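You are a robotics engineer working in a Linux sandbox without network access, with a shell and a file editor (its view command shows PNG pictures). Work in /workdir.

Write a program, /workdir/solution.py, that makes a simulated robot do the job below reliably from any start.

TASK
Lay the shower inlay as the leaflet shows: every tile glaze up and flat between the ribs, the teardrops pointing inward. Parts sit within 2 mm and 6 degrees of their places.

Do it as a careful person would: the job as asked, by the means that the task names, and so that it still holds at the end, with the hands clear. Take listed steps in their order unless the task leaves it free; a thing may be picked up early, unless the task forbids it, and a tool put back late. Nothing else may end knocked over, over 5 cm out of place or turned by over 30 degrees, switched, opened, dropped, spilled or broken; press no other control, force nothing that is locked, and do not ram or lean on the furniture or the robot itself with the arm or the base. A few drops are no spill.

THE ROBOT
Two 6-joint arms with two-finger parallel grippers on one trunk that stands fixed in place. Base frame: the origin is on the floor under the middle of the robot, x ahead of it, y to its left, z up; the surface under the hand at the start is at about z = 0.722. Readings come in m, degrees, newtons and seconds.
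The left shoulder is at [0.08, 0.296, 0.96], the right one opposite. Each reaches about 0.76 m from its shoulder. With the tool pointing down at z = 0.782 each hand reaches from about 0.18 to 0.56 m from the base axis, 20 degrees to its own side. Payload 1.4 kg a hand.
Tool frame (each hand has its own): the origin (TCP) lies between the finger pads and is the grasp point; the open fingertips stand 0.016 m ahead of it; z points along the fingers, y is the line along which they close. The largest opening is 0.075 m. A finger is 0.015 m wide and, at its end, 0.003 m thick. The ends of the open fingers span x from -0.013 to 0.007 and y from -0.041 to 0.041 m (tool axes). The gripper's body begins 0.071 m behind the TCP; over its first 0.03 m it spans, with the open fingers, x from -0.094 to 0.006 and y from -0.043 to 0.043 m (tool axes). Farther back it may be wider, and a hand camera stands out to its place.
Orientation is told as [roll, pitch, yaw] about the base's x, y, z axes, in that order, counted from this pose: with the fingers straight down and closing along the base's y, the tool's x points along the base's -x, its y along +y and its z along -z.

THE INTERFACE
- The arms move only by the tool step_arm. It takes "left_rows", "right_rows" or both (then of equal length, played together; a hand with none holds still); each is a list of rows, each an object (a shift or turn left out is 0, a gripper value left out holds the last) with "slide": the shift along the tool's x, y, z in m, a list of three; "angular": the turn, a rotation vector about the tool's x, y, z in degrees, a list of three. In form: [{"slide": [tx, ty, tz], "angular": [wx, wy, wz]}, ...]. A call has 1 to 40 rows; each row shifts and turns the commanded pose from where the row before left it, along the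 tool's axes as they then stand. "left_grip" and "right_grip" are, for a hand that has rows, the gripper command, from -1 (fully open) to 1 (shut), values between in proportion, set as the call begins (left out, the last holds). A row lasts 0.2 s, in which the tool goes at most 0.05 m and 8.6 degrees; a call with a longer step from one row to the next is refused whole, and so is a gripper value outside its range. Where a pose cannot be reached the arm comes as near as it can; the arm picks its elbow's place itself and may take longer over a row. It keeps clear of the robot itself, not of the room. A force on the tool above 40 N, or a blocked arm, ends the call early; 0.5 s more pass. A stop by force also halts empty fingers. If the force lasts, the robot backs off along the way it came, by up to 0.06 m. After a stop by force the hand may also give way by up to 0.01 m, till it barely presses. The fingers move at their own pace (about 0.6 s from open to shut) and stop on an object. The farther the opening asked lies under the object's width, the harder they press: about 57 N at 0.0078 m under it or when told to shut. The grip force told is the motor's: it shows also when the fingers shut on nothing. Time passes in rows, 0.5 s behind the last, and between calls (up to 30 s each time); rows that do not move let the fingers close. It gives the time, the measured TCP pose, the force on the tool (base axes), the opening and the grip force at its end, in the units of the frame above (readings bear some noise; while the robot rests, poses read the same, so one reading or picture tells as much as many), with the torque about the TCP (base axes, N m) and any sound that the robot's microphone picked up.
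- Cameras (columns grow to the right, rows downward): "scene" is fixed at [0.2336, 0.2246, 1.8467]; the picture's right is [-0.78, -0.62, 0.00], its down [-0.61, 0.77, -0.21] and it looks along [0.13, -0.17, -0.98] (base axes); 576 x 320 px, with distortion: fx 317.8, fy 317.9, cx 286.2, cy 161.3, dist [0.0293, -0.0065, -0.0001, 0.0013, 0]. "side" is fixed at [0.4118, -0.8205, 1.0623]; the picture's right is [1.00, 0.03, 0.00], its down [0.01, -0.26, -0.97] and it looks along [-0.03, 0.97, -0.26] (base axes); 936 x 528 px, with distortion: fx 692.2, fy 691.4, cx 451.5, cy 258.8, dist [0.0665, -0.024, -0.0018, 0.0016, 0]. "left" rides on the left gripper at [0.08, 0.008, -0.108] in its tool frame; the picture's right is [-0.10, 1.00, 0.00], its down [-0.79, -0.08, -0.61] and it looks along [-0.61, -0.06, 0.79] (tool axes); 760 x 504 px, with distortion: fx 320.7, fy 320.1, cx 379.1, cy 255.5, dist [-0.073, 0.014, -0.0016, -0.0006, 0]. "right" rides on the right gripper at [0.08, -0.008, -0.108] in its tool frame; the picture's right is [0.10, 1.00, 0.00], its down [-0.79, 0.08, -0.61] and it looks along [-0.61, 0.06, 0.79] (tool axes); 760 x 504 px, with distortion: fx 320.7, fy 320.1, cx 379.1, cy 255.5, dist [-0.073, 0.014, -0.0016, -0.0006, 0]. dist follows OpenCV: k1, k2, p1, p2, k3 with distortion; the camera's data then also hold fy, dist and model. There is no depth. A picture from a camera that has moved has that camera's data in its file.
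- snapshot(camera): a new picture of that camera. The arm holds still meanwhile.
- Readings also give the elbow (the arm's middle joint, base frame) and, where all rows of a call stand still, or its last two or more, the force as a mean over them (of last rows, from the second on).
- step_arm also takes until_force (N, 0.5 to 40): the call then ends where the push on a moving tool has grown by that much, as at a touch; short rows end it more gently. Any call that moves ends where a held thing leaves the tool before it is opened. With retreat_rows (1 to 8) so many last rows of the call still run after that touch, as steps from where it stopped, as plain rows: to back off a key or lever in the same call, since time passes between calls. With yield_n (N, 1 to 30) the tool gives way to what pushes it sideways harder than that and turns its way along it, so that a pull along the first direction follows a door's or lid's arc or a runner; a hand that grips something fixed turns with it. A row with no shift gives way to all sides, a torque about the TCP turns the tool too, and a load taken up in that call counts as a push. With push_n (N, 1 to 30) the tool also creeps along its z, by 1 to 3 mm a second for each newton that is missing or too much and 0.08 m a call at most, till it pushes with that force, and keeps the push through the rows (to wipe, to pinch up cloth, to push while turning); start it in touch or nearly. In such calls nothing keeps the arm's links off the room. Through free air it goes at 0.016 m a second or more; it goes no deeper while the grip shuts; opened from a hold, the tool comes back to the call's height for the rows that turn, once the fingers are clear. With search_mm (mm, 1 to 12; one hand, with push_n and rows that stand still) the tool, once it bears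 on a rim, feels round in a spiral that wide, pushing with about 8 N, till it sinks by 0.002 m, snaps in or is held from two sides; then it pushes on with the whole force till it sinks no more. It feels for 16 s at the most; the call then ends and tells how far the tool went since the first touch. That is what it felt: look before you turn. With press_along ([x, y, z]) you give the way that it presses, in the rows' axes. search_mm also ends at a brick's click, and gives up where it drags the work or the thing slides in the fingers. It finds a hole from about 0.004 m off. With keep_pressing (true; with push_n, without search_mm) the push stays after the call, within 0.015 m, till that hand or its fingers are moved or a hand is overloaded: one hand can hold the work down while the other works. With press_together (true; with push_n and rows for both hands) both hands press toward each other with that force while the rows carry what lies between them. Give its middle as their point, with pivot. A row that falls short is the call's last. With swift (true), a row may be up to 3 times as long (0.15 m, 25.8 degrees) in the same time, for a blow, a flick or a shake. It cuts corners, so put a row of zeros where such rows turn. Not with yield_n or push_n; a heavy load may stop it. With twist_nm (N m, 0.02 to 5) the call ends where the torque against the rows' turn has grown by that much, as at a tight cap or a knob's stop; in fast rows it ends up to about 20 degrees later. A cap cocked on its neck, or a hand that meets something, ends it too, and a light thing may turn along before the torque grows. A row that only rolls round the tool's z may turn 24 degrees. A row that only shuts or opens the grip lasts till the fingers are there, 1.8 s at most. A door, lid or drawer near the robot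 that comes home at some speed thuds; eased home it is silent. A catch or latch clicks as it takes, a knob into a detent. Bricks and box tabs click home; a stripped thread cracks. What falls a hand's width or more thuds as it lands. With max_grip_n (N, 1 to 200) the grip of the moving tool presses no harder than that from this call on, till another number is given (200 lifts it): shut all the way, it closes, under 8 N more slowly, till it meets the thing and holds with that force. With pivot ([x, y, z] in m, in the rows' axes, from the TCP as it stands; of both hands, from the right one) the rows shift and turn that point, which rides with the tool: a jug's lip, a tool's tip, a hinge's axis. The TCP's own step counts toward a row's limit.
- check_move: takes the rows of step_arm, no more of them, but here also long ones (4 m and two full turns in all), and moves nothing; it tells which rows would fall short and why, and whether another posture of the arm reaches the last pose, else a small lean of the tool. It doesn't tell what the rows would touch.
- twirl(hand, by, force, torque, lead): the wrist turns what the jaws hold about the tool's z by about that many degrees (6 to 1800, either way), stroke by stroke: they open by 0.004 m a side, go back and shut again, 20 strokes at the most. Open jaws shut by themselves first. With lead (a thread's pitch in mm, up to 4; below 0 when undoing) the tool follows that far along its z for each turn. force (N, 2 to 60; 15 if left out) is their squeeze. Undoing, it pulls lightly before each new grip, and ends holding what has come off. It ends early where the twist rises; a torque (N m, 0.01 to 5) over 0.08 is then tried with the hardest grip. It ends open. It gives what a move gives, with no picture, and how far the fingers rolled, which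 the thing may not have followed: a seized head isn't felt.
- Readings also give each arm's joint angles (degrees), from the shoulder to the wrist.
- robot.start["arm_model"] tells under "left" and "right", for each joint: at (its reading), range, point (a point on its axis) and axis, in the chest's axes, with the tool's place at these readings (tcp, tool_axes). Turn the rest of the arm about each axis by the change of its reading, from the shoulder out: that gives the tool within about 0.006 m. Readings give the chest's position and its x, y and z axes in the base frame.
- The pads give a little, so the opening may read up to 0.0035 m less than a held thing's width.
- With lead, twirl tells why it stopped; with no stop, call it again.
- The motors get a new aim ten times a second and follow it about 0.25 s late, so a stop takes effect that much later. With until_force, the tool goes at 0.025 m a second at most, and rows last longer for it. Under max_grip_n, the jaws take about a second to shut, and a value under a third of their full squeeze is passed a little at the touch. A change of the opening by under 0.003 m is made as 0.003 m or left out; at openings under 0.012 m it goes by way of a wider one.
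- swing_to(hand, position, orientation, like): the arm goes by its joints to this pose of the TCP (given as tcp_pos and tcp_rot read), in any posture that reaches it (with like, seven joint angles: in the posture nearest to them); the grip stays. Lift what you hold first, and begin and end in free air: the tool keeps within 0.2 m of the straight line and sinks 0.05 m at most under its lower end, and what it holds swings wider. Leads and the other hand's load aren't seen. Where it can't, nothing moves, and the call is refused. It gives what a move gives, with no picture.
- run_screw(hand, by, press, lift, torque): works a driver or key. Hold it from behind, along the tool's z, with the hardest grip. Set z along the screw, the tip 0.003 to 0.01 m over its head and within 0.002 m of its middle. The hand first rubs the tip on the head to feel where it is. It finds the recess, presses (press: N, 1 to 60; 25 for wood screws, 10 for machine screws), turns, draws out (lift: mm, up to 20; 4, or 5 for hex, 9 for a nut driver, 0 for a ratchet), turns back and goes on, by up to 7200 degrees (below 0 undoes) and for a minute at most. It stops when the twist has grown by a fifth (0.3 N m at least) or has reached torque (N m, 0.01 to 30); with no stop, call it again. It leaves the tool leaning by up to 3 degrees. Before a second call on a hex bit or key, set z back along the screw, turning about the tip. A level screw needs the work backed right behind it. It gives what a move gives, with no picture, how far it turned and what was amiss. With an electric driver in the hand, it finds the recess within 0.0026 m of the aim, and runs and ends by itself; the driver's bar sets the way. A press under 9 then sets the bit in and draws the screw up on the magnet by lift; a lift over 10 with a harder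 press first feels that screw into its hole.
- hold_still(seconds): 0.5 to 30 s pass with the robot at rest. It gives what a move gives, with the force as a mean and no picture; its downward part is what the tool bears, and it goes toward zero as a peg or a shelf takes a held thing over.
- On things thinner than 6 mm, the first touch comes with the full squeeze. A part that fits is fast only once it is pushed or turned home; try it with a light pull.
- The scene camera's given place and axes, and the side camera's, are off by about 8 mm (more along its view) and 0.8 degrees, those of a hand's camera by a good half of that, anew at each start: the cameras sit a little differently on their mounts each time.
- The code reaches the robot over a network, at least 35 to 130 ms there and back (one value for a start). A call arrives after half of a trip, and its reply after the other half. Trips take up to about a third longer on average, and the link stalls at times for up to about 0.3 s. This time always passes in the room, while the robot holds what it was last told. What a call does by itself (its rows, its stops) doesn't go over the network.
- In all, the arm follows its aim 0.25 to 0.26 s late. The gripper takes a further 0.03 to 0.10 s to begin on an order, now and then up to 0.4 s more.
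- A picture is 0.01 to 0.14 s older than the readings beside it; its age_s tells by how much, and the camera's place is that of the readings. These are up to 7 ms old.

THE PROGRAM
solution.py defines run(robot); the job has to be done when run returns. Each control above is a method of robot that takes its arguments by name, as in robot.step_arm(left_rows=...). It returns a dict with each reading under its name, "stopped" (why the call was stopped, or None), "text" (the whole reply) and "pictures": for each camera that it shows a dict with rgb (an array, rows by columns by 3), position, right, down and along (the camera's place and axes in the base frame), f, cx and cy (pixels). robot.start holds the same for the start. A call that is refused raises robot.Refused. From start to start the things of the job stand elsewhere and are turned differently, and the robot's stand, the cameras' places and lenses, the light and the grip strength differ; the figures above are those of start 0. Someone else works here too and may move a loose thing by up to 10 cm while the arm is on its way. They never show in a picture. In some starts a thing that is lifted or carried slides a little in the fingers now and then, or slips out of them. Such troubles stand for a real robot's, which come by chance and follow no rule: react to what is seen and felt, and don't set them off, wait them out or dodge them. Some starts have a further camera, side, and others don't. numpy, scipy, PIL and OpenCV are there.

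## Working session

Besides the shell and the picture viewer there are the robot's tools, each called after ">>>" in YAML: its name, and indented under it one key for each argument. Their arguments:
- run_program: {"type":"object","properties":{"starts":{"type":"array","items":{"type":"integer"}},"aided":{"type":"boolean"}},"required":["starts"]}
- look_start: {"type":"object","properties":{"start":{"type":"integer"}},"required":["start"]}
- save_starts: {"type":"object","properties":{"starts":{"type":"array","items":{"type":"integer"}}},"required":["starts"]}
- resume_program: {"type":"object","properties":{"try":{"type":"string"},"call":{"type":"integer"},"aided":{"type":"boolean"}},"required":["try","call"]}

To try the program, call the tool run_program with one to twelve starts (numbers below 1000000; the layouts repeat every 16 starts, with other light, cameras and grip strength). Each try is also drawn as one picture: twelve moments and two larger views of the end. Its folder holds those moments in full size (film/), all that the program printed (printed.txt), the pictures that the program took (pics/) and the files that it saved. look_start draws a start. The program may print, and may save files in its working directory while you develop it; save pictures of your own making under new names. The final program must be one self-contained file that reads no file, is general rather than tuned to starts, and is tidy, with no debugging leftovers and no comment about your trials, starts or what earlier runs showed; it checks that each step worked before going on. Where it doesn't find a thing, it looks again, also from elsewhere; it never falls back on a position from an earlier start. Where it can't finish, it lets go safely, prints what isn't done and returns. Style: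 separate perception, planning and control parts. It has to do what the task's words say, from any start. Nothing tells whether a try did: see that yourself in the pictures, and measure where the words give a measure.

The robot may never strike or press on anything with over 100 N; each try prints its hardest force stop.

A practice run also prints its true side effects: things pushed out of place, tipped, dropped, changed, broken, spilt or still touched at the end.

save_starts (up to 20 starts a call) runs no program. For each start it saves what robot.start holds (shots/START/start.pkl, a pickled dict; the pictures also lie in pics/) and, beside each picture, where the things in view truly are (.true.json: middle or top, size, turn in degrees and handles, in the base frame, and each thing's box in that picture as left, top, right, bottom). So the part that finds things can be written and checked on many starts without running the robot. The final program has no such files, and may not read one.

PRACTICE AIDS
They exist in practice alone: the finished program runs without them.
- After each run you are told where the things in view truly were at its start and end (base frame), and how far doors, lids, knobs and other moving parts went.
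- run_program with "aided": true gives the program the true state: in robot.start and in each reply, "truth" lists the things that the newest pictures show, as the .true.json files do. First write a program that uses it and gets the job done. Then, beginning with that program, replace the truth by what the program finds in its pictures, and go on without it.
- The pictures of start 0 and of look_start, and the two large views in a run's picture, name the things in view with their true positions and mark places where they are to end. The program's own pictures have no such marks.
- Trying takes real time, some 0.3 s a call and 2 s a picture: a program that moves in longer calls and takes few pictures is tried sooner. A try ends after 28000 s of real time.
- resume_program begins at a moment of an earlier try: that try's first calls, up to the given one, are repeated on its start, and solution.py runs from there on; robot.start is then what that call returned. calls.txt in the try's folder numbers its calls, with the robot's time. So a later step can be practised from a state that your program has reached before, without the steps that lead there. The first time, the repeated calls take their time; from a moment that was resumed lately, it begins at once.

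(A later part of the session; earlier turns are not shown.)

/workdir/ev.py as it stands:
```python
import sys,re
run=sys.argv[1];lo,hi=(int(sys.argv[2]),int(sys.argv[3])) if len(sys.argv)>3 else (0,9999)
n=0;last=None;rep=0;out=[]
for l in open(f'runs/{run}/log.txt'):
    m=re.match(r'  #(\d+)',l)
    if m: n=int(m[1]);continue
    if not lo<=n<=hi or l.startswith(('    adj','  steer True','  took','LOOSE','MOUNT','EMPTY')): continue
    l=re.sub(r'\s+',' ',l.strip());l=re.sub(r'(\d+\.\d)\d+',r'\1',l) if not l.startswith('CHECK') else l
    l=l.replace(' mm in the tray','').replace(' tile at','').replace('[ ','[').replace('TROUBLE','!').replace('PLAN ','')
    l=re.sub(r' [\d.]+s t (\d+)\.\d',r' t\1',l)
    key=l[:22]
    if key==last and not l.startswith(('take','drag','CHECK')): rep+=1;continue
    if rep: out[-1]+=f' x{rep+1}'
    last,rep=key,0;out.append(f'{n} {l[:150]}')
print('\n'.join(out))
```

>>> run_program:
  starts: [0,2,3,4,9,10,12,14]
  aided: true

```text
start 0: the program ran to its end; ended at 935 s after 610 calls; force stops 0; side effects: none; picture: runs/033_start0/film.png
truly, at the start (base frame, m): teardrop tile middle [0.288, -0.143, 0.727], turned 15.0 degrees; white octagon tile middle [0.486, -0.044, 0.727], turned -91.0 degrees; white octagon tile middle [0.385, 0.423, 0.727], turned -92.0 degrees; teardrop tile middle [0.299, 0.321, 0.727], turned 90.0 degrees; white octagon tile middle [0.295, -0.026, 0.727], turned -79.0 degrees; red octagon tile middle [0.565, -0.144, 0.727], turned -90.0 degrees; red octagon tile middle [0.261, 0.401, 0.727], turned -104.0 degrees; white octagon tile middle [0.408, -0.059, 0.727], turned -89.0 degrees; teardrop tile middle [0.612, 0.214, 0.727], turned -149.0 degrees; white octagon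 tile middle [0.498, 0.342, 0.727], turned -88.0 degrees; white octagon tile middle [0.461, 0.421, 0.727], turned -79.0 degrees; teardrop tile middle [0.411, -0.144, 0.727], turned -172.0 degrees; black dot tile middle [0.349, -0.244, 0.727], turned -110.0 degrees; yellow dot tile middle [0.373, 0.536, 0.727], turned -71.0 degrees; black dot tile middle [0.279, -0.239, 0.727], turned -84.0 degrees; black dot tile middle [0.366, 0.481, 0.727], turned -65.0 degrees
truly, at the end (base frame, m): teardrop tile middle [0.343, 0.055, 0.739], turned 45.0 degrees; white octagon tile middle [0.4, 0.054, 0.739], turned -89.0 degrees; white octagon tile middle [0.343, 0.168, 0.739], turned -90.0 degrees; teardrop tile middle [0.343, 0.226, 0.739], turned -45.0 degrees; white octagon tile middle [0.457, 0.111, 0.739], turned -45.0 degrees; red octagon tile middle [0.399, 0.111, 0.739], turned -90.0 degrees; red octagon tile middle [0.4, 0.168, 0.739], turned -91.0 degrees; white octagon tile middle [0.343, 0.112, 0.739], turned -90.0 degrees; teardrop tile middle [0.456, 0.226, 0.739], turned -135.0 degrees; white octagon tile middle [0.399, 0.225, 0.739], turned -90.0 degrees; white octagon tile middle [0.457, 0.169, 0.739], turned -90.0 degrees; teardrop tile middle [0.457, 0.054, 0.739], turned 135.0 degrees; black dot tile middle [0.371, 0.197, 0.739], turned -135.0 degrees; yellow dot tile middle [0.429, 0.14, 0.739], turned -43.0 degrees; black dot tile middle [0.371, 0.083, 0.739], turned -45.0 degrees; black dot tile middle [0.428, 0.196, 0.739], turned -46.0 degrees
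The inlay is laid.

start 2: the program ran to its end; ended at 931 s after 584 calls; force stops 0; side effects: none; picture: runs/033_start2/film.png
truly, at the start (base frame, m): teardrop tile middle [0.315, -0.192, 0.727], turned -179.0 degrees; white octagon tile middle [0.536, -0.096, 0.727], turned 18.0 degrees; white octagon tile middle [0.398, 0.371, 0.727], turned -89.0 degrees; teardrop tile middle [0.265, 0.261, 0.727], turned 100.0 degrees; white octagon tile middle [0.272, -0.108, 0.727], turned -88.0 degrees; red octagon tile middle [0.545, -0.206, 0.727], turned -84.0 degrees; red octagon tile middle [0.285, 0.348, 0.727], turned -177.0 degrees; white octagon tile middle [0.424, -0.105, 0.727], turned -99.0 degrees; teardrop tile middle [0.472, 0.255, 0.727], turned 1.0 degrees; white octagon tile middle [0.384, 0.284, 0.727], turned -100.0 degrees; white octagon tile middle [0.529, 0.39, 0.727], turned -92.0 degrees; teardrop tile middle [0.449, -0.206, 0.727], turned -89.0 degrees; black dot tile middle [0.374, -0.23, 0.727], turned -109.0 degrees; yellow dot tile middle [0.47, 0.383, 0.727], turned -17.0 degrees; black dot tile middle [0.384, -0.287, 0.727], turned -120.0 degrees; black dot tile middle [0.459, 0.479, 0.727], turned -64.0 degrees
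truly, at the end (base frame, m): teardrop tile middle [0.343, 0.004, 0.739], turned 45.0 degrees; white octagon tile middle [0.456, 0.062, 0.739], turned 0.0 degrees; white octagon tile middle [0.457, 0.118, 0.739], turned -90.0 degrees; teardrop tile middle [0.457, 0.175, 0.739], turned -135.0 degrees; white octagon tile middle [0.342, 0.062, 0.739], turned -90.0 degrees; red octagon tile middle [0.4, 0.062, 0.739], turned -91.0 degrees; red octagon tile middle [0.4, 0.119, 0.739], turned 180.0 degrees; white octagon tile middle [0.4, 0.005, 0.739], turned -90.0 degrees; teardrop tile middle [0.343, 0.175, 0.739], turned -46.0 degrees; white octagon tile middle [0.343, 0.118, 0.739], turned -91.0 degrees; white octagon tile middle [0.4, 0.176, 0.739], turned -91.0 degrees; teardrop tile middle [0.457, 0.004, 0.739], turned 135.0 degrees; black dot tile middle [0.428, 0.033, 0.739], turned -47.0 degrees; yellow dot tile middle [0.428, 0.091, 0.739], turned -45.0 degrees; black dot tile middle [0.372, 0.033, 0.739], turned -134.0 degrees; black dot tile middle [0.428, 0.147, 0.739], turned -45.0 degrees
The inlay is laid.

start 3: the program ran to its end; ended at 919 s after 595 calls; force stops 0; side effects: none; picture: runs/033_start3/film.png
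truly, at the start (base frame, m): teardrop tile middle [0.26, -0.304, 0.727], turned -47.0 degrees; white octagon tile middle [0.521, -0.102, 0.727], turned -60.0 degrees; white octagon tile middle [0.332, 0.296, 0.727], turned -79.0 degrees; teardrop tile middle [0.237, 0.179, 0.727], turned 112.0 degrees; white octagon tile middle [0.23, -0.215, 0.727], turned -94.0 degrees; red octagon tile middle [0.507, -0.312, 0.727], turned -129.0 degrees; red octagon tile middle [0.232, 0.27, 0.727], turned -109.0 degrees; white octagon tile middle [0.448, -0.223, 0.727], turned -66.0 degrees; teardrop tile middle [0.546, 0.132, 0.727], turned 152.0 degrees; white octagon tile middle [0.404, 0.165, 0.727], turned -77.0 degrees; white octagon tile middle [0.424, 0.262, 0.727], turned -102.0 degrees; teardrop tile middle [0.318, -0.206, 0.727], turned -103.0 degrees; black dot tile middle [0.42, -0.337, 0.727], turned -51.0 degrees; yellow dot tile middle [0.385, 0.367, 0.727], turned -54.0 degrees; black dot tile middle [0.209, -0.397, 0.727], turned -64.0 degrees; black dot tile middle [0.302, 0.383, 0.727], turned -99.0 degrees
truly, at the end (base frame, m): teardrop tile middle [0.293, 0.076, 0.739], turned -45.0 degrees; white octagon tile middle [0.35, -0.095, 0.739], turned -45.0 degrees; white octagon tile middle [0.293, 0.019, 0.739], turned -90.0 degrees; teardrop tile middle [0.293, -0.095, 0.739], turned 44.0 degrees; white octagon tile middle [0.293, -0.039, 0.739], turned -90.0 degrees; red octagon tile middle [0.35, -0.038, 0.739], turned -136.0 degrees; red octagon tile middle [0.35, 0.019, 0.739], turned -137.0 degrees; white octagon tile middle [0.407, -0.038, 0.739], turned -46.0 degrees; teardrop tile middle [0.407, 0.075, 0.739], turned -136.0 degrees; white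 octagon tile middle [0.407, 0.019, 0.739], turned -91.0 degrees; white octagon tile middle [0.35, 0.076, 0.739], turned -90.0 degrees; teardrop tile middle [0.407, -0.096, 0.739], turned 135.0 degrees; black dot tile middle [0.379, 0.047, 0.739], turned -45.0 degrees; yellow dot tile middle [0.379, -0.01, 0.739], turned -47.0 degrees; black dot tile middle [0.321, -0.067, 0.739], turned -44.0 degrees; black dot tile middle [0.321, 0.046, 0.739], turned -134.0 degrees
The inlay is laid.

start 4: the program ran to its end; ended at 974 s after 591 calls; force stops 0; side effects: none; picture: runs/033_start4/film.png
truly, at the start (base frame, m): teardrop tile middle [0.281, -0.165, 0.727], turned -178.0 degrees; white octagon tile middle [0.477, -0.042, 0.727], turned -103.0 degrees; white octagon tile middle [0.409, 0.445, 0.727], turned -89.0 degrees; teardrop tile middle [0.298, 0.318, 0.727], turned 57.0 degrees; white octagon tile middle [0.265, -0.086, 0.727], turned -100.0 degrees; red octagon tile middle [0.502, -0.148, 0.727], turned -88.0 degrees; red octagon tile middle [0.32, 0.428, 0.727], turned 150.0 degrees; white octagon tile middle [0.365, -0.033, 0.727], turned -83.0 degrees; teardrop tile middle [0.495, 0.317, 0.727], turned -161.0 degrees; white octagon tile middle [0.383, 0.34, 0.727], turned -80.0 degrees; white octagon tile middle [0.531, 0.418, 0.727], turned -96.0 degrees; teardrop tile middle [0.377, -0.149, 0.727], turned 19.0 degrees; black dot tile middle [0.374, -0.261, 0.727], turned -76.0 degrees; yellow dot tile middle [0.473, 0.451, 0.727], turned -108.0 degrees; black dot tile middle [0.423, -0.26, 0.727], turned -108.0 degrees; black dot tile middle [0.483, 0.507, 0.727], turned 22.0 degrees
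truly, at the end (base frame, m): teardrop tile middle [0.457, 0.055, 0.739], turned 134.0 degrees; white octagon tile middle [0.4, 0.055, 0.739], turned -90.0 degrees; white octagon tile middle [0.457, 0.168, 0.739], turned -91.0 degrees; teardrop tile middle [0.343, 0.226, 0.739], turned -44.0 degrees; white octagon tile middle [0.343, 0.111, 0.739], turned -91.0 degrees; red octagon tile middle [0.4, 0.111, 0.739], turned -90.0 degrees; red octagon tile middle [0.4, 0.169, 0.739], turned 137.0 degrees; white octagon tile middle [0.458, 0.112, 0.739], turned -90.0 degrees; teardrop tile middle [0.457, 0.225, 0.739], turned -135.0 degrees; white octagon tile middle [0.343, 0.169, 0.739], turned -90.0 degrees; white octagon tile middle [0.4, 0.225, 0.739], turned -89.0 degrees; teardrop tile middle [0.343, 0.055, 0.739], turned 45.0 degrees; black dot tile middle [0.371, 0.083, 0.739], turned -45.0 degrees; yellow dot tile middle [0.429, 0.14, 0.739], turned -135.0 degrees; black dot tile middle [0.372, 0.197, 0.739], turned -135.0 degrees; black dot tile middle [0.428, 0.197, 0.739], turned 45.0 degrees
The inlay is laid.

start 9: the program ran to its end; ended at 836 s after 521 calls; force stops 0; side effects: none; picture: runs/033_start9/film.png
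truly, at the start (base frame, m): teardrop tile middle [0.227, -0.229, 0.727], turned -180.0 degrees; white octagon tile middle [0.529, -0.036, 0.727], turned -62.0 degrees; white octagon tile middle [0.339, 0.34, 0.727], turned -82.0 degrees; teardrop tile middle [0.215, 0.222, 0.727], turned 98.0 degrees; white octagon tile middle [0.243, -0.141, 0.727], turned -98.0 degrees; red octagon tile middle [0.457, -0.144, 0.727], turned -102.0 degrees; red octagon tile middle [0.242, 0.324, 0.727], turned -107.0 degrees; white octagon tile middle [0.348, -0.146, 0.727], turned -98.0 degrees; teardrop tile middle [0.448, 0.242, 0.727], turned -175.0 degrees; white octagon tile middle [0.325, 0.226, 0.727], turned -160.0 degrees; white octagon tile middle [0.442, 0.34, 0.727], turned -103.0 degrees; teardrop tile middle [0.474, -0.243, 0.727], turned -92.0 degrees; black dot tile middle [0.362, -0.274, 0.727], turned -50.0 degrees; yellow dot tile middle [0.381, 0.41, 0.727], turned -96.0 degrees; black dot tile middle [0.234, -0.337, 0.727], turned -77.0 degrees; black dot tile middle [0.418, 0.445, 0.727], turned -89.0 degrees
truly, at the end (base frame, m): teardrop tile middle [0.407, -0.046, 0.739], turned 135.0 degrees; white octagon tile middle [0.407, 0.012, 0.739], turned -45.0 degrees; white octagon tile middle [0.349, 0.125, 0.739], turned -90.0 degrees; teardrop tile middle [0.293, -0.045, 0.739], turned 45.0 degrees; white octagon tile middle [0.293, 0.012, 0.739], turned -90.0 degrees; red octagon tile middle [0.35, 0.012, 0.739], turned -89.0 degrees; red octagon tile middle [0.35, 0.069, 0.739], turned -90.0 degrees; white octagon tile middle [0.35, -0.045, 0.739], turned -89.0 degrees; teardrop tile middle [0.407, 0.126, 0.739], turned -135.0 degrees; white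 octagon tile middle [0.293, 0.068, 0.739], turned 180.0 degrees; white octagon tile middle [0.407, 0.069, 0.739], turned 180.0 degrees; teardrop tile middle [0.293, 0.126, 0.739], turned -45.0 degrees; black dot tile middle [0.321, -0.017, 0.739], turned -45.0 degrees; yellow dot tile middle [0.378, 0.04, 0.739], turned -135.0 degrees; black dot tile middle [0.321, 0.097, 0.739], turned -136.0 degrees; black dot tile middle [0.378, 0.097, 0.739], turned -45.0 degrees
The inlay is laid.

start 10: the program ran to its end; ended at 912 s after 555 calls; force stops 0; side effects: none; picture: runs/033_start10/film.png
truly, at the start (base frame, m): teardrop tile middle [0.279, -0.264, 0.727], turned 177.0 degrees; white octagon tile middle [0.495, -0.123, 0.727], turned -85.0 degrees; white octagon tile middle [0.393, 0.333, 0.727], turned 114.0 degrees; teardrop tile middle [0.293, 0.241, 0.727], turned 119.0 degrees; white octagon tile middle [0.33, -0.135, 0.727], turned -106.0 degrees; red octagon tile middle [0.504, -0.227, 0.727], turned -105.0 degrees; red octagon tile middle [0.3, 0.325, 0.727], turned -101.0 degrees; white octagon tile middle [0.41, -0.179, 0.727], turned 96.0 degrees; teardrop tile middle [0.527, 0.229, 0.727], turned -169.0 degrees; white octagon tile middle [0.43, 0.248, 0.727], turned -98.0 degrees; white octagon tile middle [0.517, 0.332, 0.727], turned -92.0 degrees; teardrop tile middle [0.368, -0.263, 0.727], turned 160.0 degrees; black dot tile middle [0.377, -0.341, 0.727], turned -84.0 degrees; yellow dot tile middle [0.399, 0.44, 0.727], turned -79.0 degrees; black dot tile middle [0.276, -0.206, 0.727], turned -129.0 degrees; black dot tile middle [0.53, 0.394, 0.727], turned -118.0 degrees
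truly, at the end (base frame, m): teardrop tile middle [0.457, -0.045, 0.739], turned 135.0 degrees; white octagon tile middle [0.457, 0.012, 0.739], turned -45.0 degrees; white octagon tile middle [0.343, 0.068, 0.739], turned 135.0 degrees; teardrop tile middle [0.457, 0.126, 0.739], turned -137.0 degrees; white octagon tile middle [0.401, -0.046, 0.739], turned -90.0 degrees; red octagon tile middle [0.4, 0.012, 0.739], turned -90.0 degrees; red octagon tile middle [0.4, 0.069, 0.739], turned -92.0 degrees; white octagon tile middle [0.343, 0.012, 0.739], turned 90.0 degrees; teardrop tile middle [0.343, 0.126, 0.739], turned -45.0 degrees; white octagon tile middle [0.401, 0.126, 0.739], turned -90.0 degrees; white octagon tile middle [0.457, 0.069, 0.739], turned -91.0 degrees; teardrop tile middle [0.343, -0.046, 0.739], turned 45.0 degrees; black dot tile middle [0.371, -0.017, 0.739], turned -45.0 degrees; yellow dot tile middle [0.428, 0.041, 0.739], turned -45.0 degrees; black dot tile middle [0.372, 0.097, 0.739], turned -136.0 degrees; black dot tile middle [0.428, 0.097, 0.739], turned -135.0 degrees
The inlay is laid.

start 12: the program ran to its end; ended at 999 s after 665 calls; force stops 0; side effects: none; picture: runs/033_start12/film.png
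truly, at the start (base frame, m): teardrop tile middle [0.266, -0.347, 0.727], turned -174.0 degrees; white octagon tile middle [0.475, -0.248, 0.727], turned -80.0 degrees; white octagon tile middle [0.348, 0.244, 0.727], turned -83.0 degrees; teardrop tile middle [0.24, 0.123, 0.727], turned 55.0 degrees; white octagon tile middle [0.281, -0.233, 0.727], turned -83.0 degrees; red octagon tile middle [0.459, -0.33, 0.727], turned -88.0 degrees; red octagon tile middle [0.212, 0.239, 0.727], turned -96.0 degrees; white octagon tile middle [0.369, -0.23, 0.727], turned 17.0 degrees; teardrop tile middle [0.423, 0.126, 0.727], turned -166.0 degrees; white octagon tile middle [0.337, 0.159, 0.727], turned -88.0 degrees; white octagon tile middle [0.439, 0.205, 0.727], turned -98.0 degrees; teardrop tile middle [0.369, -0.35, 0.727], turned 142.0 degrees; black dot tile middle [0.31, -0.428, 0.727], turned -74.0 degrees; yellow dot tile middle [0.468, 0.333, 0.727], turned -114.0 degrees; black dot tile middle [0.2, -0.281, 0.727], turned -136.0 degrees; black dot tile middle [0.358, 0.313, 0.727], turned 36.0 degrees
truly, at the end (base frame, m): teardrop tile middle [0.407, 0.026, 0.739], turned -135.0 degrees; white octagon tile middle [0.407, -0.088, 0.739], turned -45.0 degrees; white octagon tile middle [0.293, -0.031, 0.739], turned -90.0 degrees; teardrop tile middle [0.293, -0.146, 0.739], turned 45.0 degrees; white octagon tile middle [0.293, -0.089, 0.739], turned -90.0 degrees; red octagon tile middle [0.35, -0.089, 0.739], turned -91.0 degrees; red octagon tile middle [0.35, -0.032, 0.739], turned 179.0 degrees; white octagon tile middle [0.349, -0.145, 0.739], turned 0.0 degrees; teardrop tile middle [0.293, 0.026, 0.739], turned -45.0 degrees; white octagon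 tile middle [0.407, -0.032, 0.739], turned -90.0 degrees; white octagon tile middle [0.35, 0.025, 0.739], turned -90.0 degrees; teardrop tile middle [0.407, -0.145, 0.739], turned 135.0 degrees; black dot tile middle [0.321, -0.117, 0.739], turned -45.0 degrees; yellow dot tile middle [0.378, -0.059, 0.739], turned -134.0 degrees; black dot tile middle [0.321, -0.003, 0.739], turned -134.0 degrees; black dot tile middle [0.378, -0.003, 0.739], turned 45.0 degrees
The inlay is laid.

start 14: the program ran to its end; ended at 1328 s after 848 calls; force stops 0; side effects: none; picture: runs/033_start14/film.png
truly, at the start (base frame, m): teardrop tile middle [0.373, -0.23, 0.727], turned 175.0 degrees; white octagon tile middle [0.593, -0.136, 0.727], turned -73.0 degrees; white octagon tile middle [0.491, 0.322, 0.727], turned -90.0 degrees; teardrop tile middle [0.385, 0.208, 0.727], turned 161.0 degrees; white octagon tile middle [0.357, -0.141, 0.727], turned -95.0 degrees; red octagon tile middle [0.61, -0.223, 0.727], turned 94.0 degrees; red octagon tile middle [0.37, 0.336, 0.727], turned -107.0 degrees; white octagon tile middle [0.458, -0.127, 0.727], turned -19.0 degrees; teardrop tile middle [0.59, 0.215, 0.727], turned 168.0 degrees; white octagon tile middle [0.473, 0.237, 0.727], turned -114.0 degrees; white octagon tile middle [0.564, 0.317, 0.727], turned -86.0 degrees; teardrop tile middle [0.507, -0.258, 0.727], turned -121.0 degrees; black dot tile middle [0.437, -0.272, 0.727], turned -121.0 degrees; yellow dot tile middle [0.486, 0.459, 0.727], turned 130.0 degrees; black dot tile middle [0.485, -0.348, 0.727], turned -121.0 degrees; black dot tile middle [0.579, 0.438, 0.727], turned -113.0 degrees
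truly, at the end (base frame, m): teardrop tile middle [0.557, -0.048, 0.739], turned 134.0 degrees; white octagon tile middle [0.558, 0.01, 0.739], turned -91.0 degrees; white octagon tile middle [0.444, 0.067, 0.739], turned -91.0 degrees; teardrop tile middle [0.444, 0.125, 0.739], turned -47.0 degrees; white octagon tile middle [0.443, 0.011, 0.739], turned -90.0 degrees; red octagon tile middle [0.5, 0.01, 0.739], turned 89.0 degrees; red octagon tile middle [0.5, 0.067, 0.739], turned -136.0 degrees; white octagon tile middle [0.5, -0.047, 0.739], turned -1.0 degrees; teardrop tile middle [0.558, 0.123, 0.739], turned -136.0 degrees; white octagon tile middle [0.558, 0.067, 0.739], turned -136.0 degrees; white octagon tile middle [0.502, 0.124, 0.739], turned -90.0 degrees; teardrop tile middle [0.442, -0.047, 0.739], turned 45.0 degrees; black dot tile middle [0.473, 0.096, 0.739], turned -137.0 degrees; yellow dot tile middle [0.472, 0.039, 0.739], turned 135.0 degrees; black dot tile middle [0.471, -0.018, 0.739], turned -136.0 degrees; black dot tile middle [0.529, 0.095, 0.739], turned -136.0 degrees
The inlay is laid.
```

```bash
cd /workdir; for r in runs/033_*; do echo == $r; grep -E '^(TRUE|TROUBLE)' $r/log.txt | awk '!($1=="TRUE" && $4==0 && $5=="seated" && $8 ~ /0.739/)' | grep -v 'green 0 seated' | cut -c1-90; done
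```

```text
== runs/033_start0
TROUBLE the left hand did not get there
TRUE 19 yellow 0 seated +0.56 2 None
TRUE 17 black 0 perched -0.72 3 (0.741, 14, -45.0)
TRUE 17 black 1 seated +0.25 2 (0.739, 0, -45.0)
TROUBLE the tile did not come to its place
TRUE 15 black 0 seated +0.33 2 None
TRUE 16 black 0 perched -0.93 3 (0.741, 14, -134.0)
TRUE 16 black 1 seated +0.22 1 (0.739, 0, -135.0)
== runs/033_start10
TROUBLE the tile did not come to its place
TROUBLE the tile did not come to its place
TRUE 4 white 0 perched -1.24 3 (0.744, 11, -92.0)
TRUE 4 white 1 seated +0.56 1 (0.739, 0, -91.0)
TROUBLE the tile is not where it was
TRUE 19 yellow 0 seated +0.48 2 None
TRUE 18 yellow 0 perched -0.37 3 (0.741, 13, -48.0)
TRUE 18 yellow 1 seated +0.27 1 (0.739, 0, -45.0)
TRUE 15 black 0 seated +0.18 2 None
== runs/033_start12
TROUBLE the right hand did not get there
TRUE 10 blue 0 perched -0.83 3 (0.744, 11, -136.0)
TRUE 10 blue 1 perched -0.97 3 (0.744, 11, -136.0)
TRUE 10 blue 2 seated +0.59 1 (0.739, 0, -135.0)
TROUBLE the tile did not come to its place
TRUE 19 yellow 0 seated +0.48 2 None
TROUBLE the tile did not come to its place
TRUE 15 black 0 perched -0.75 3 None
TRUE 15 black 1 seated +0.41 3 None
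== runs/033_start14
TROUBLE the tile is not where it was
TROUBLE the tile did not come to its place
TROUBLE the tile did not come to its place
TROUBLE the tile did not come to its place
TROUBLE the tile did not come to its place
TROUBLE the tile did not come to its place
TROUBLE the tile did not come to its place
TRUE 10 blue 0 perched -1.85 3 (0.744, 11, -138.0)
TRUE 10 blue 1 seated +0.48 1 (0.739, 0, -136.0)
TRUE 19 yellow 0 perched -0.86 3 (0.741, 14, 131.0)
TRUE 19 yellow 1 seated +0.26 1 (0.739, 0, 135.0)
TRUE 18 yellow 0 seated +0.49 2 None
TRUE 15 black 0 seated +0.11 3 None
TRUE 14 black 0 perched -0.70 3 (0.741, 14, -137.0)
TRUE 14 black 1 seated +0.17 2 (0.739, 0, -136.0)
== runs/033_start2
TROUBLE the tile is not where it was
TROUBLE the tile did not come to its place
TRUE 11 blue 0 perched -1.00 3 (0.744, 11, 137.0)
TRUE 11 blue 1 seated +0.35 1 (0.739, 0, 135.0)
TRUE 19 yellow 0 seated +0.56 2 None
TRUE 18 yellow 0 perched -0.65 3 (0.741, 13, -45.0)
TRUE 18 yellow 1 seated +0.23 1 (0.739, 0, -45.0)
TRUE 16 black 0 seated +0.17 1 None
== runs/033_start3
TROUBLE the tile is not where it was
TRUE 19 yellow 0 seated +0.30 2 None
TROUBLE the tile did not come to its place
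TRUE 15 black 0 seated +0.18 3 None
TRUE 15 black 0 seated +0.23 3 None
== runs/033_start4
TRUE 11 blue 0 perched -1.75 3 (0.744, 11, 134.0)
TRUE 11 blue 1 seated +0.37 1 (0.739, 0, 134.0)
TRUE 17 black 0 perched -0.64 3 (0.741, 14, -45.0)
TRUE 17 black 1 seated +0.27 2 (0.739, 0, -45.0)
TRUE 19 yellow 0 seated +0.36 2 None
TRUE 15 black 0 seated +0.29 3 None
TRUE 16 black 0 perched -0.58 3 (0.741, 13, -138.0)
TRUE 16 black 1 seated +0.25 2 (0.739, 0, -135.0)
TRUE 17 black 1 seated +0.33 3 (0.739, 0, -45.0)
== runs/033_start9
TROUBLE the left hand did not get there
TROUBLE the tile has left the fingers
TRUE 15 black 0 seated +0.22 2 None
TRUE 16 black 0 perched -0.35 3 (0.741, 14, -139.0)
TRUE 16 black 1 seated +0.22 2 (0.739, 0, -136.0)
TRUE 19 yellow 0 seated +0.50 2 None
```

```bash
cd /workdir && for r in 0 9 12; do echo == $r; grep -B6 -A3 -E 'did not get there|left the fingers' runs/033_start$r/log.txt | cut -c1-200; done; python ev.py 033_start14 | grep -v CHECK | head -70
```

```text
== 0
  #105 l sure11 s1 d[-0.    0.01  0.07  1.    0.26  0.11] z17.0 e71
    adjust [ -0.2   -0.07  -0.07   1.24   0.21 -11.98] lag [-1.03 -0.79  0.23] F [-0.7 -0.4  0.3]
  #106 l sure11 s2 d[-0.08  0.07 -0.07 -0.35 -0.27 -0.12] z4.2 e71
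  took 53.3 21.5 grip [ 5.98  0.   -2.95] [0.   4.94 0.  ]
OFF 0.0
  !! play left stopped in row 5 (left hand): the held thing left the tool; the commanded pose is now the measured one [] [288.84 -30.12 775.18] [ 1.1 -1.2 -1.1]
TROUBLE the left hand did not get there
  #107 l sure11 s1 d[ 0.08  0.01 -0.06 -0.25  0.6  -0.11] z98.5 e49 loose 11 missing 
PLAN take white left 0.98 [296.42 -27.74 722.  ] [ 9.39 -0.    0.  ] grasp [-45.   5.   0.] [-2.3  2.3  5. ] 67.0 white tile at (57, -28) mm in the tray 0.0s t 468.3
  #108 l sure11 s7 d[ 0.16  0.23 -0.28 -1.93 -0.97 -0.5 ] z48.8 e73 loose 11 missing 
== 9
  #95 l sure11 s2 d[ 0.01  0.1  -0.03 -0.44 -0.87  0.51] z18.2 e64
    adjust [ -0.06   0.13  -0.31   1.71   1.09 -13.21] lag [-1.96 -0.69  1.19] F [-1.9  0.2  0.6]
  #96 l sure11 s1 d[ 0.01  0.12  0.   -0.19 -0.41  0.25] z4.3 e63
  took 53.4 24.5 grip [ 5.64  0.   -2.94] [44.89  3.51 -3.5 ]
OFF 0.0
  !! play left stopped in row 5 (left hand): the held thing left the tool; the commanded pose is now the measured one [] [433.75 342.29 773.34] [-2.3  0.1  0.2]
TROUBLE the left hand did not get there
  #97 l sure11 s1 d[ 0.05 -0.08 -0.01  0.66  0.87  0.31] z92.3 e53 loose 12 missing 
PLAN take white left 1.02 [436.48 350.   722.  ] [29.42 -0.    0.  ] grasp [45. -5.  0.] [-3.5 -3.5  5. ] 67.0 white tile at (57, 28) mm in the tray 0.1s t 399.1
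  #98 l sure10 s1 d[-0.06  0.1  -0.08 -0.12 -1.27 -0.12] z49.6 e75 loose 12 missing 
--
  #107 r sure11 s6 d[ 0.05  0.01  0.15 -1.01  1.89 -0.84] z4.3 e40
    adjust [-0.02 -0.1  -0.15  0.9  -1.24  0.51] lag [-2.17  1.38 -0.55] F [-1.5 -1.  -0.2]
  #108 r sure11 s1 d[ 0.05 -0.02  0.03 -0.14  0.45 -0.6 ] z4.2 e40
  took 53.0 23.4 grip [-0.45  0.   -4.1 ] [  0.   -19.89  -0.  ]
OFF 0.0
  #109 r sure11 s2 d[ 0.05 -0.11 -0.21  1.27 -0.41 -0.28] z40.5 e72 load 0.23/78 g[-3.82 -0.01 -4.23][ -0.   -19.99   0.01] w48.5
TROUBLE the tile has left the fingers
  #110 r sure11 s2 d[-0.05  0.11 -0.16  0.8  -0.81 -0.49] z77.1 e32
CHECK white tile at (57, -28) mm in the tray 7 filled 110 1 seated  +0.50/1.45 [1.] [0.34]
TRUE 7 white 0 seated +0.50 1 (0.739, 0, -45.0)
== 12
  #102 r sure11 s1 d[ 0.07  0.09  0.01 -0.41 -0.64  0.3 ] z15.5 e49
    adjust [  0.08  -0.35   0.11   2.62   2.11 -10.46] lag [-1.95 -0.48 -0.28] F [-1.1  0.8  0.6]
  #103 r sure11 s1 d[ 0.02  0.02  0.02 -0.22 -0.29  0.25] z5.8 e48
  took 53.3 23.8 grip [ 3.79  0.   -5.27] [ 0.    4.75 -0.  ]
OFF 0.0
  !! play right stopped in row 6 (right hand): the held thing left the tool; the commanded pose is now the measured one [] [ 466.35 -238.    773.09] [ 0.6 -0.5  0. ]
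TROUBLE the right hand did not get there
  #104 r sure11 s3 d[ 0.12  0.13 -0.14 -0.85 -1.31 -0.23] z70.6 e40 loose 11 missing 
PLAN take white right 0.90 [ 466.43 -254.63  722.  ] [ 7.55 -0.    0.  ] grasp [-45.  -0.   0.] [-3.1  3.1  5. ] 67.0 white tile at (57, -28) mm in the tray 0.0s t 426.8
  #105 r sure11 s5 d[-0.17  0.14  0.24 -0.46  1.5   0.16] z50.0 e61 loose 11 missing 
15 TRAY 0.4 0.0 0.4 missing set() looks 16
15 take green left 5.4 [700.7 273.1 722. ] [58.7 -0. 0. ] grasp [0. 30. -15.] [-90.5 -0.5 7.5] 27.2 [507.1 522.8] t166
21 take green left 1.0 [508.6 521.8 722. ] [-0.0 -0. 0. ] grasp [-0. -0. 0.] [-50.6 0. 9.5] 27.2 green (-94, 0) t202
32 TRUE 1 green 0 seated +0.7 2 None
32 drag green left 10.0 [663.3 19.2 722. ] [-94.5 -0. 0. ] spot [-100.1 12.4 17.3] att [88.6 -0. -30. ] way [-45. 77.9] None t240
33 ! the tile is not where it was
34 drag green right 13.3 [719.7 -59.8 722. ] [-95.3 -0. 0. ] spot [-0.7 11.7 18.0] att [109.6 10. -48. ] way [-51.9 -30. ] None t162
38 drag green right 12.8 [715.9 -59.2 722. ] [-95.3 -0. 0. ] spot [-1.1 11.4 18.0] att [124.7 -0. -48. ] way [-70. 0.] None t302
42 drag green right 12.8 [715.0 -58.4 722. ] [84.6 -0. 0. ] spot [1.1 -11.4 18.0] att [124.8 -0. -48. ] way [-70. 0.] None t323
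48 drag green right 12.0 [643.9 -66.6 722. ] [-71.7 -0. 0. ] spot [55.0 12.4 17.3] att [-73.2 -0. 30. ] way [-25.9 -15. ] None t353
54 take green right 9.9 [626.5 -74.6 722. ] [98.6 -0. 0. ] grasp [-0. 20. -15.] [-91.7 -0.5 7.5] 27.2 green (94, 0) t383
66 steer False z 4.5 err [3.4 0.8 -0.2] [0.4 4.1 1.5]
66 ! the tile did not come to its place
76 steer False z 4.5 err [3.3 0.7 0.1] [0.4 3.6 1.2]
76 ! the tile did not come to its place
86 steer False z 4.5 err [3.4 0.8 -0.4] [0.5 3.9 1.4]
86 ! the tile did not come to its place
89 take green right 7.3 [659.0 -256.7 722. ] [44.5 -0. 0. ] grasp [-0. 20. 0.] [-91.7 0. 9.5] 27.2 green (94, 0) t484
107 steer False z 2.7 err [0.7 -1.3 5.4] [-0.3 0.3 -0.2 ]
107 ! the tile did not come to its place
115 TRUE 0 green 0 seated +0.1 1 None
115 take red left 0.4 [364.4 338.0 722. ] [28.8 -0. 0. ] grasp [-135. -15. 0.] [4.4 4.4 5. ] 67.0 red (0, 28) t279
118 OFF 0.0
130 steer False z 6.0 err [1.3 -0.1 2.3] [-0.2 -0.2 -0.0]
130 ! the tile did not come to its place
135 TRUE 2 red 0 seated +0.4 2 (0.7, 0, -136.0)
135 take red right 1.5 [609.4 -218.4 722. ] [4.3 -0. 0. ] grasp [-0. 20. 0.] [-1.3 0. 5. ] 67.0 red (0, -28) t563
138 OFF 0.0
142 TRUE 3 red 0 seated +0.3 1 (0.7, 0, 89.0)
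142 take white right 0.4 [355.1 -139.2 722. ] [-4.8 -0. 0. ] grasp [-45. -5. -0.] [-3.5 3.5 5. ] 67.0 white (-57, -28) t638
145 OFF 0.0
149 TRUE 9 white 0 seated +0.3 1 (0.7, 0, -90.0)
149 take white right 0.5 [456.6 -123.1 722. ] [27.2 -0. 0. ] grasp [90. -10. 0.] [-0. -5.6 5. ] 67.0 white (0, -86) t662
152 OFF 2.9
164 TRUE 5 white 0 seated +0.6 1 (0.7, 0, -1.0)
164 take white left 0.5 [484.2 325.4 722. ] [0.6 -0. 0. ] grasp [45. -5. 0.] [-3.5 -3.5 5. ] 67.0 white (-57, 28) t616
168 OFF 0.0
172 TRUE 8 white 0 seated +0.2 1 (0.7, 0, -90.0)
172 take white left 0.5 [558.5 321.1 722. ] [4.7 -0. 0. ] grasp [-90. -5. 0.] [0. 5. 5.] 67.0 white (0, 86) t725
177 OFF 0.0
181 TRUE 4 white 0 seated +0.4 1 (0.7, 0, -90.0)
181 take white left 0.9 [468.7 240.2 722. ] [21.2 -0. 0. ] grasp [-135. -15. 0.] [4.4 4.4 5. ] 67.0 white (57, 28) t752
184 OFF 0.0
190 TRUE 6 white 0 seated +1.1 2 (0.7, 0, -136.0)
190 take white right 2.7 [591.9 -129.5 722. ] [17.6 -0. 0. ] grasp [45. 25. 0.] [-0.6 -0.6 5. ] 67.0 white (57, -28) t704
194 OFF 0.0
204 TRUE 7 white 0 seated +0.7 1 (0.7, 0, -91.0)
204 take blue left 0.9 [378.7 211.2 722. ] [161.1 -0. 0. ] grasp [90. -5. 0.] [-0. -5. 5.] 67.0 blue (-57, 86) t788
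207 OFF 0.0
213 TRUE 12 blue 0 seated +0.3 1 (0.7, 0, -46.0)
213 take blue right 1.2 [507.2 -252.8 722. ] [-120.6 -0. 0. ] grasp [90. 5. 0.] [-0. -3.3 5. ] 67.0 blue (-57, -86) t828
216 OFF 0.0
222 TRUE 13 blue 0 seated +0.3 1 (0.7, 0, 45.0)
222 take blue right 1.4 [373.1 -227.2 722. ] [175.5 -0. 0. ] grasp [-90. 20. 0.] [0. 1.3 5. ] 67.0 blue (57, -86) t888
226 OFF 0.0
233 TRUE 11 blue 0 seated +0.8 1 (0.7, 0, 134.0)
233 take blue left 1.5 [584.1 220.4 722. ] [168.8 -0. 0. ] grasp [180. 20. 0.] [1.3 -0. 5. ] 67.0 blue (57, 86) t862
236 OFF 3.0
241 steer False z 6.8 err [0.4 -0.9 2.6] [-0.0 -0.3 -0.4]
241 ! the tile did not come to its place
250 TRUE 10 blue 0 perched -1.8 3 (0.7, 11, -138.0)
250 drag blue left 0.7 [553.5 131.0 739.2] [-134.5 -7.2 -7.2] spot [-7.6 -7.6 10. ] att [-17.9 20. 0. ] way [-0.1 -4.0] blue (57, 86) t972
254 TRUE 10 blue 1 seated +0.4 1 (0.7, 0, -136.0)
254 take black right 0.5 [487.3 -343.8 722. ] [59.3 -0. 0. ] grasp [-90. -5. 0.] [0. 5. 5.] 33.8 black (-28, -57) t926
257 OFF 2.4
268 TRUE 17 black 0 seated +0.3 2 (0.7, 0, -136.0)
268 take yellow left 0.5 [480.9 461.5 722. ] [40.1 -0. 0. ] grasp [-0. -0. 0.] [-4.3 0. 5. ] 33.8 yellow (-28, 0) t997
271 OFF 2.7
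286 TRUE 19 yellow 0 perched -0.8 3 (0.7, 14, 131.0)
286 drag yellow left 0.5 [467.1 44.2 736.5] [45.4 -0. 11.6] spot [0. 14.8 4.9] att [-31.7 10. 0. ] way [3.6 -3.5] yellow (-28, 0) t1089
```

```bash
cd /workdir && cat src/70_hand.py src/60_paths.py src/00_head.py
```

```text
# ======================================================================================
# Control: one hand
# ======================================================================================

class Hand:
    """Moves a hand to true poses, works its fingers and takes its pictures."""

    SHORT = ("out of reach", "would meet")

    def __init__(self, robot, side):
        self.robot, self.side = robot, side
        self.sign = 1 if side == "left" else -1
        self.arm = Arm(robot.start, side)
        self.wait()
        self.aim = self.reading()
        self.calibration = Calibration(self.arm, self.aim)
        self.mount = self.nominal_mount = invert(self.aim) @ camera_pose(self._picture())
        self.load = self.grip = None
        self.parked = self.grip_seen = False
        self.free_lag = 0.0

    def _read(self, name):
        return self.reply[f"{self.side}_{name}"]

    def reading(self):
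        turn = Rotation.from_euler("xyz", self._read("tcp_rot"), degrees=True).as_matrix()
        return pose(turn @ HAND_IN_TOOL[:3, :3], self._read("tcp_pos")) @ HAND_IN_TOOL

    def opening(self):
        return self._read("gripper_width")

    def holds(self, tile):
        return abs(self.opening() - tile.width + MM) < 3.8 * MM

    def where(self):
        return self.calibration.true(self.calibration.reading)

    def lag(self):
        """The way from the commanded position to where the hand has stayed."""
        return (self.calibration.reading - self.aim)[:3, 3]

    def rests(self, depth=3 * MM):
        return self.lag()[2] > self.free_lag + depth

    def blocked(self):
        return bool(self.reply.get("stopped")) or self.rests(6 * MM) or norm(self.lag()[:2]) > 10 * MM

    def margin(self, hands):
        return self.arm.margin(self.calibration.to_read(hands))

    def _play(self, aims, **options):
        """Run the commanded pose through these poses; False if the call ended early."""
        for first in range(0, len(aims), 40):
            chain = np.array([self.aim, *aims[first:first + 40]]) @ invert(HAND_IN_TOOL)
            rows = [{"slide": step[:3, 3].tolist(),
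                     "angular": Rotation.from_matrix(step[:3, :3]).as_rotvec(degrees=True).tolist()}
                    for step in invert(chain[:-1]) @ chain[1:]]
            try:
                self.reply = self.robot.step_arm(**{self.side + "_rows": rows}, **options)
            except self.robot.Refused as refusal:
                raise Trouble(f"a move was refused: {refusal}") from refusal
            self.calibration.moved(self.reading())
            if self.reply["stopped"] or any(words in self.reply["text"] for words in self.SHORT):
                self.aim = self.reading()
                return False
            self.aim = chain[-1] @ HAND_IN_TOOL
        return True

    def move(self, *waypoints, pace=0.035, **options):
        """Go through true poses, at most pace metres a row."""
        legs = zip((self.where(), *waypoints), waypoints)
        path = [aim for leg in legs for aim in route(self, *leg, pace)]
        lag = twist_between(self.calibration.reading, self.aim)
        fade = np.minimum(np.arange(1, len(path) + 1) / 2, 1)
        aims = [displace(aim, lag * (1 - part)) for aim, part in zip(path, fade)]
        stretched = self.arm.joints(aims[-1])[2] < 30 * DEG
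        arrived = self._play(aims + aims[-1:] * (6 if stretched else 1), **options)
        self.parked, self.free_lag = False, self.lag()[2]
        return arrived

    def adjust(self, twist, rest=0, **options):
        """Add a small twist to the commanded pose, which keeps what the joints lag behind it."""
        rows = int(max(norm(twist[3:]) / (4 * MM), norm(twist[:3]) / (2 * DEG))) + 1
        aims = [self.arm.nearest(displace(self.aim, twist * (k + 1) / rows)) for k in range(rows)]
        return self._play(aims + aims[-1:] * rest, **options)

    def glide(self, way):
        """Shift the hand slowly, keeping whatever it presses with."""
        start, end = self.calibration.to_read(np.array([self.where(), shift(*way) @ self.where()]))
        return self.adjust(twist_between(start, end), rest=2)

    def push(self, way):
        """Glide this way without weighing on anything, till the hand lags as it does against a stop."""
        if self.rests(1.5 * MM):
            self.glide([0, 0, self.lag()[2] - self.free_lag + MM])
        self.glide(way)
        for _ in range(3):
            if self.lag() @ unit(way) > -3 * MM:
                self.glide(2.5 * MM * unit(way))

    def set_opening(self, opening, **options):
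        grip = float(np.clip(1 - 2 * opening / WIDEST, -1, 1))
        return self._play([self.aim], **{self.side + "_grip": grip}, **options)

    def wait(self):
        self.reply = self.robot.hold_still(seconds=1.5)

    def clock(self):
        return self.reply["t"]

    def _picture(self):
        return self.robot.snapshot(camera=self.side)["pictures"][self.side]

    def view(self):
        picture = self._picture()
        self.calibration.moved(camera_pose(picture) @ invert(self.nominal_mount))
        return View(picture, self.where(), self.calibration.uncertainty(), self.mount, self.opening())


# ======================================================================================
# Planning: ways and viewpoints
# ======================================================================================

def polar(hand, where):
    """A pose as heading, distance and height of the fingertips, and yaw, lean and roll."""
    out = where[:2, 3] - hand.arm.base[:2]
    heading = np.arctan2(out[1], out[0])
    yaw, lean, roll = angles_of(where)
    return np.array([heading, norm(out), where[2, 3], wrap(yaw - heading), lean, roll])


def from_polar(hand, values):
    heading, distance, height, yaw, lean, roll = np.moveaxis(np.asarray(values), -1, 0)
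    x, y = hand.arm.base[:2]
    position = np.stack([x + distance * np.cos(heading), y + distance * np.sin(heading), height], -1)
    return pose(attitude(heading + yaw, lean, roll), position)


def route(hand, start, end, pace):
    """Poses to ask for on a way round the shoulder, drawn in where the arm would not reach."""
    first, last = polar(hand, start), polar(hand, end)
    part = np.linspace(0, 1, 41)[:, None]
    path = hand.calibration.to_read(from_polar(hand, first + part * (last - first)))
    room = trunk_clearance(path)
    path[:, 0, 3] += np.maximum(np.minimum(np.interp(part[:, 0], (0, 1), room[[0, -1]]), 0.02) - room, 0)
    margins = np.clip(hand.arm.margin(path[[0, -1]]), 0, 6 * DEG)
    bulge = 25 * DEG * np.sin(np.pi * part) * min(norm((end - start)[:2, 3]) / 0.2, 1)
    bend = np.minimum(np.interp(part, (0, 1), hand.arm.joints(path[[0, -1]])[:, 2]) + bulge, 45 * DEG)
    path = hand.arm.nearest(path, np.interp(part, (0, 1), margins), bend)
    steps = np.array([twist_between(*pair) for pair in zip(path, path[1:])])
    swing = np.abs(np.diff(hand.arm.joints(path)[:, :4], axis=0)).max(1)
    rows = np.max([norm(steps[:, 3:]) / pace, norm(steps[:, :3]) / (7.5 * DEG), swing / (5 * DEG)], axis=0)
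    length = np.r_[0, np.cumsum(rows)]
    count = int(1.5 * length[-1]) + 2
    time = np.arange(1, count + 1) / count
    index = np.interp(time * time * (3 - 2 * time) * length[-1], length, np.arange(41))
    whole = np.minimum(index.astype(int), 39)
    return [displace(path[k], steps[k] * (i - k)) for i, k in zip(index, whole)]


def viewpoint(hand, point, distance, yaw, slant, farthest):
    """A pose within reach that shows the point clear of the fingers, from about this yaw and slant."""
    options = np.array(list(itertools.product(
        np.arange(-180, 180, 15), np.arange(-20, 51, 10), np.arange(-30, 31, 10)))) * DEG
    turns = attitude(yaw + options[:, 0], *options[:, 1:].T)
    gaze = np.array([np.sin(15 * DEG), 0, -np.cos(15 * DEG)])
    hands = pose(turns, point - turns @ (hand.mount[:3, 3] + distance * gaze))
    hands[:, 0, 3] -= np.maximum(jut(hands) - farthest, 0)
    sights = unit(point - (hands @ hand.mount)[:, :3, 3])
    wanted = attitude(yaw) @ [np.sin(slant), 0, -np.cos(slant)]
    readings = hand.calibration.to_read(hands)
    cost = sum(np.arccos(np.minimum((sights * way).sum(1), 1)) for way in (wanted, turns @ gaze))
    cost += 0.25 * np.abs(options[:, 0]) + 0.8 * np.abs(options[:, 1] - 0.6 * slant)
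    cost += 30 * np.maximum(8 * DEG - hand.arm.margin(readings), 0)
    cost += 100 * np.maximum(TABLE + 0.05 - hands[:, 2, 3], 0)
    cost += 100 * np.maximum(0.015 - trunk_clearance(readings), 0)
    return hands[cost.argmin()]


def trunk_clearance(readings):
    """How far the balls round the gripper and its camera stay from the beam that bears the arms."""
    balls = np.array([[-79, 0, 137, 26], [28, 0, 78, 70], [83, 34, 77, 34], [83, -34, 77, 34]]) * MM
    centres = balls[:, :3] @ readings[..., :3, :3].swapaxes(-1, -2) + readings[..., None, :3, 3]
    beyond = np.abs(centres) - BEAM
    return (norm(np.maximum(beyond, 0)) + np.minimum(beyond.max(-1), 0) - balls[:, 3]).min(-1)


def hand_points(opening):
    """Points on the outside of the fingers, and on the lower corners of the body and camera."""
    finger = np.array([[-1.3, 2.7, 0], [0, 0, 0], [6.5, 3, 2.5], [13, 0, 5], [13, 3.5, 5],
                       [-1.3, 4.4, 10], [8, 4.4, 10], [17.5, 4.4, 10], [17.5, 0, 10],
                       [-1.3, 6, 20], [12, 6, 20], [26.5, 6, 20], [-1.3, 7.6, 29],
                       [34.5, 7.6, 29], [49.5, 14, 46], [-1.5, 23, 66], [50, 23, 66],
                       [0, 46, 76], [25, 46, 76], [50, 46, 76]]) * MM + [0, opening / 2, 0]
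    body = np.array([[-1, 43, 85], [50, 43, 85], [99, 43, 85], [99, 0, 85],
                     [-92, 25, 108], [-92, 0, 108]]) * MM
    half = np.r_[finger, body]
    return np.r_[half, half * [1, -1, 1]]


def clearance(hands, points, obstacles):
    """The least distance, roughly, from these points of each hand to the table or an obstacle."""
    points = points @ hands[..., :3, :3].swapaxes(-1, -2) + hands[..., None, :3, 3]
    least = points[..., 2] - TABLE + MM
    low = least < 0.06
    near, gaps = points[low], least[low]
    first, last = near[:, :2].min(0, initial=9) - 0.01, near[:, :2].max(0, initial=-9) + 0.01
    for outline, top in obstacles:
        if (outline.max(0) > first).all() and (outline.min(0) < last).all():
            gaps = np.minimum(gaps, np.maximum(-depth_inside(outline, near[:, :2]), near[:, 2] - top))
    least[low] = gaps
    return least.min(-1)


def jut(hands):
    """How far ahead the gripper comes, measured along the slope of the leaflet behind the tiles."""
    parts = np.array([[0, 0, 0], [99, 43, 85], [99, -43, 85], [0, 43, 85], [0, -43, 85], [-92, 0, 108]]) * MM
    points = parts @ hands[..., :3, :3].swapaxes(-1, -2) + hands[..., None, :3, 3]
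    return (points[..., 0] - 0.55 * (points[..., 2] - TABLE)).max(-1)


"""Lay the shower inlay: two strips, twelve octagons and six dots into a ribbed tray.

Perception fits solid models of the fingers, the tray and the tiles to the edges in the
hand cameras' pictures. Planning picks the arm, the grasp and the way. Control steers the
fingertips by what the camera sees, and the job checks every step in a new picture.

Lengths are in metres and angles in radians. A hand's frame has its origin between the
fingertips, x away from its camera, y along the closing line and z up along the fingers.
"""
import itertools
from collections import Counter
from contextlib import suppress

import cv2
import numpy as np
from scipy.optimize import linear_sum_assignment
from scipy.spatial import ConvexHull
from scipy.spatial.transform import Rotation

MM = 1e-3
DEG = np.pi / 180

TABLE = 0.722
BOARD = 12.4 * MM
FLOOR = TABLE + BOARD
PITCH = 57 * MM
RIDGE = 4.15 * MM
RIM = 9.45 * MM
INNER = np.array([101.8, 113.2]) * MM
OUTER = np.array([105.8, 117.6]) * MM
CHANNEL = 94.1 * MM

SIZES = {
    "octagon": np.array([54.0, 54.0, 10.0]) * MM,
    "dot": np.array([20.8, 20.8, 10.0]) * MM,
    "strip": np.array([225.0, 14.2, 16.0]) * MM,
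}
SHAPES = {"green": "strip", "red": "octagon", "white": "octagon", "blue": "octagon",
          "black": "dot", "yellow": "dot"}
# How far down a tile's side its glaze stands out from the body.
GLAZE_BAND = {"green": 1.7 * MM, "red": 1.55 * MM, "white": 0.2 * MM, "blue": 1.7 * MM,
              "black": 1.9 * MM, "yellow": 0.6 * MM}
SYMMETRY = {"octagon": 8, "dot": 4, "strip": 2}
COLOURS = {
    "wood": (165, 140, 100), "board": (150, 145, 135), "rib": (165, 80, 40),
    "brass": (140, 110, 30), "biscuit": (125, 105, 88), "border": (45, 45, 45),
    "bare": (187, 164, 132), "band": (60, 105, 80),
    "green": (60, 110, 80), "red": (170, 62, 48), "white": (205, 200, 185),
    "blue": (42, 72, 125), "black": (45, 43, 40), "yellow": (205, 160, 45),
}
MATERIALS = list(COLOURS)

# The outline of one finger as the hand's camera sees it, with the pad at y = 0.
FINGER = np.array([[49.45, 1.76, 45.7], [13.14, -0.34, 5.1], [0.28, 0.19, 0.0],
                   [-1.21, 2.65, 0.7], [-1.37, 7.55, 28.85], [-1.52, 22.82, 65.6],
                   [-3.37, 24.27, 74.1]]) * MM
WIDEST = 75 * MM


class Trouble(Exception):
    """A step did not work; the job looks again and tries anew."""
```

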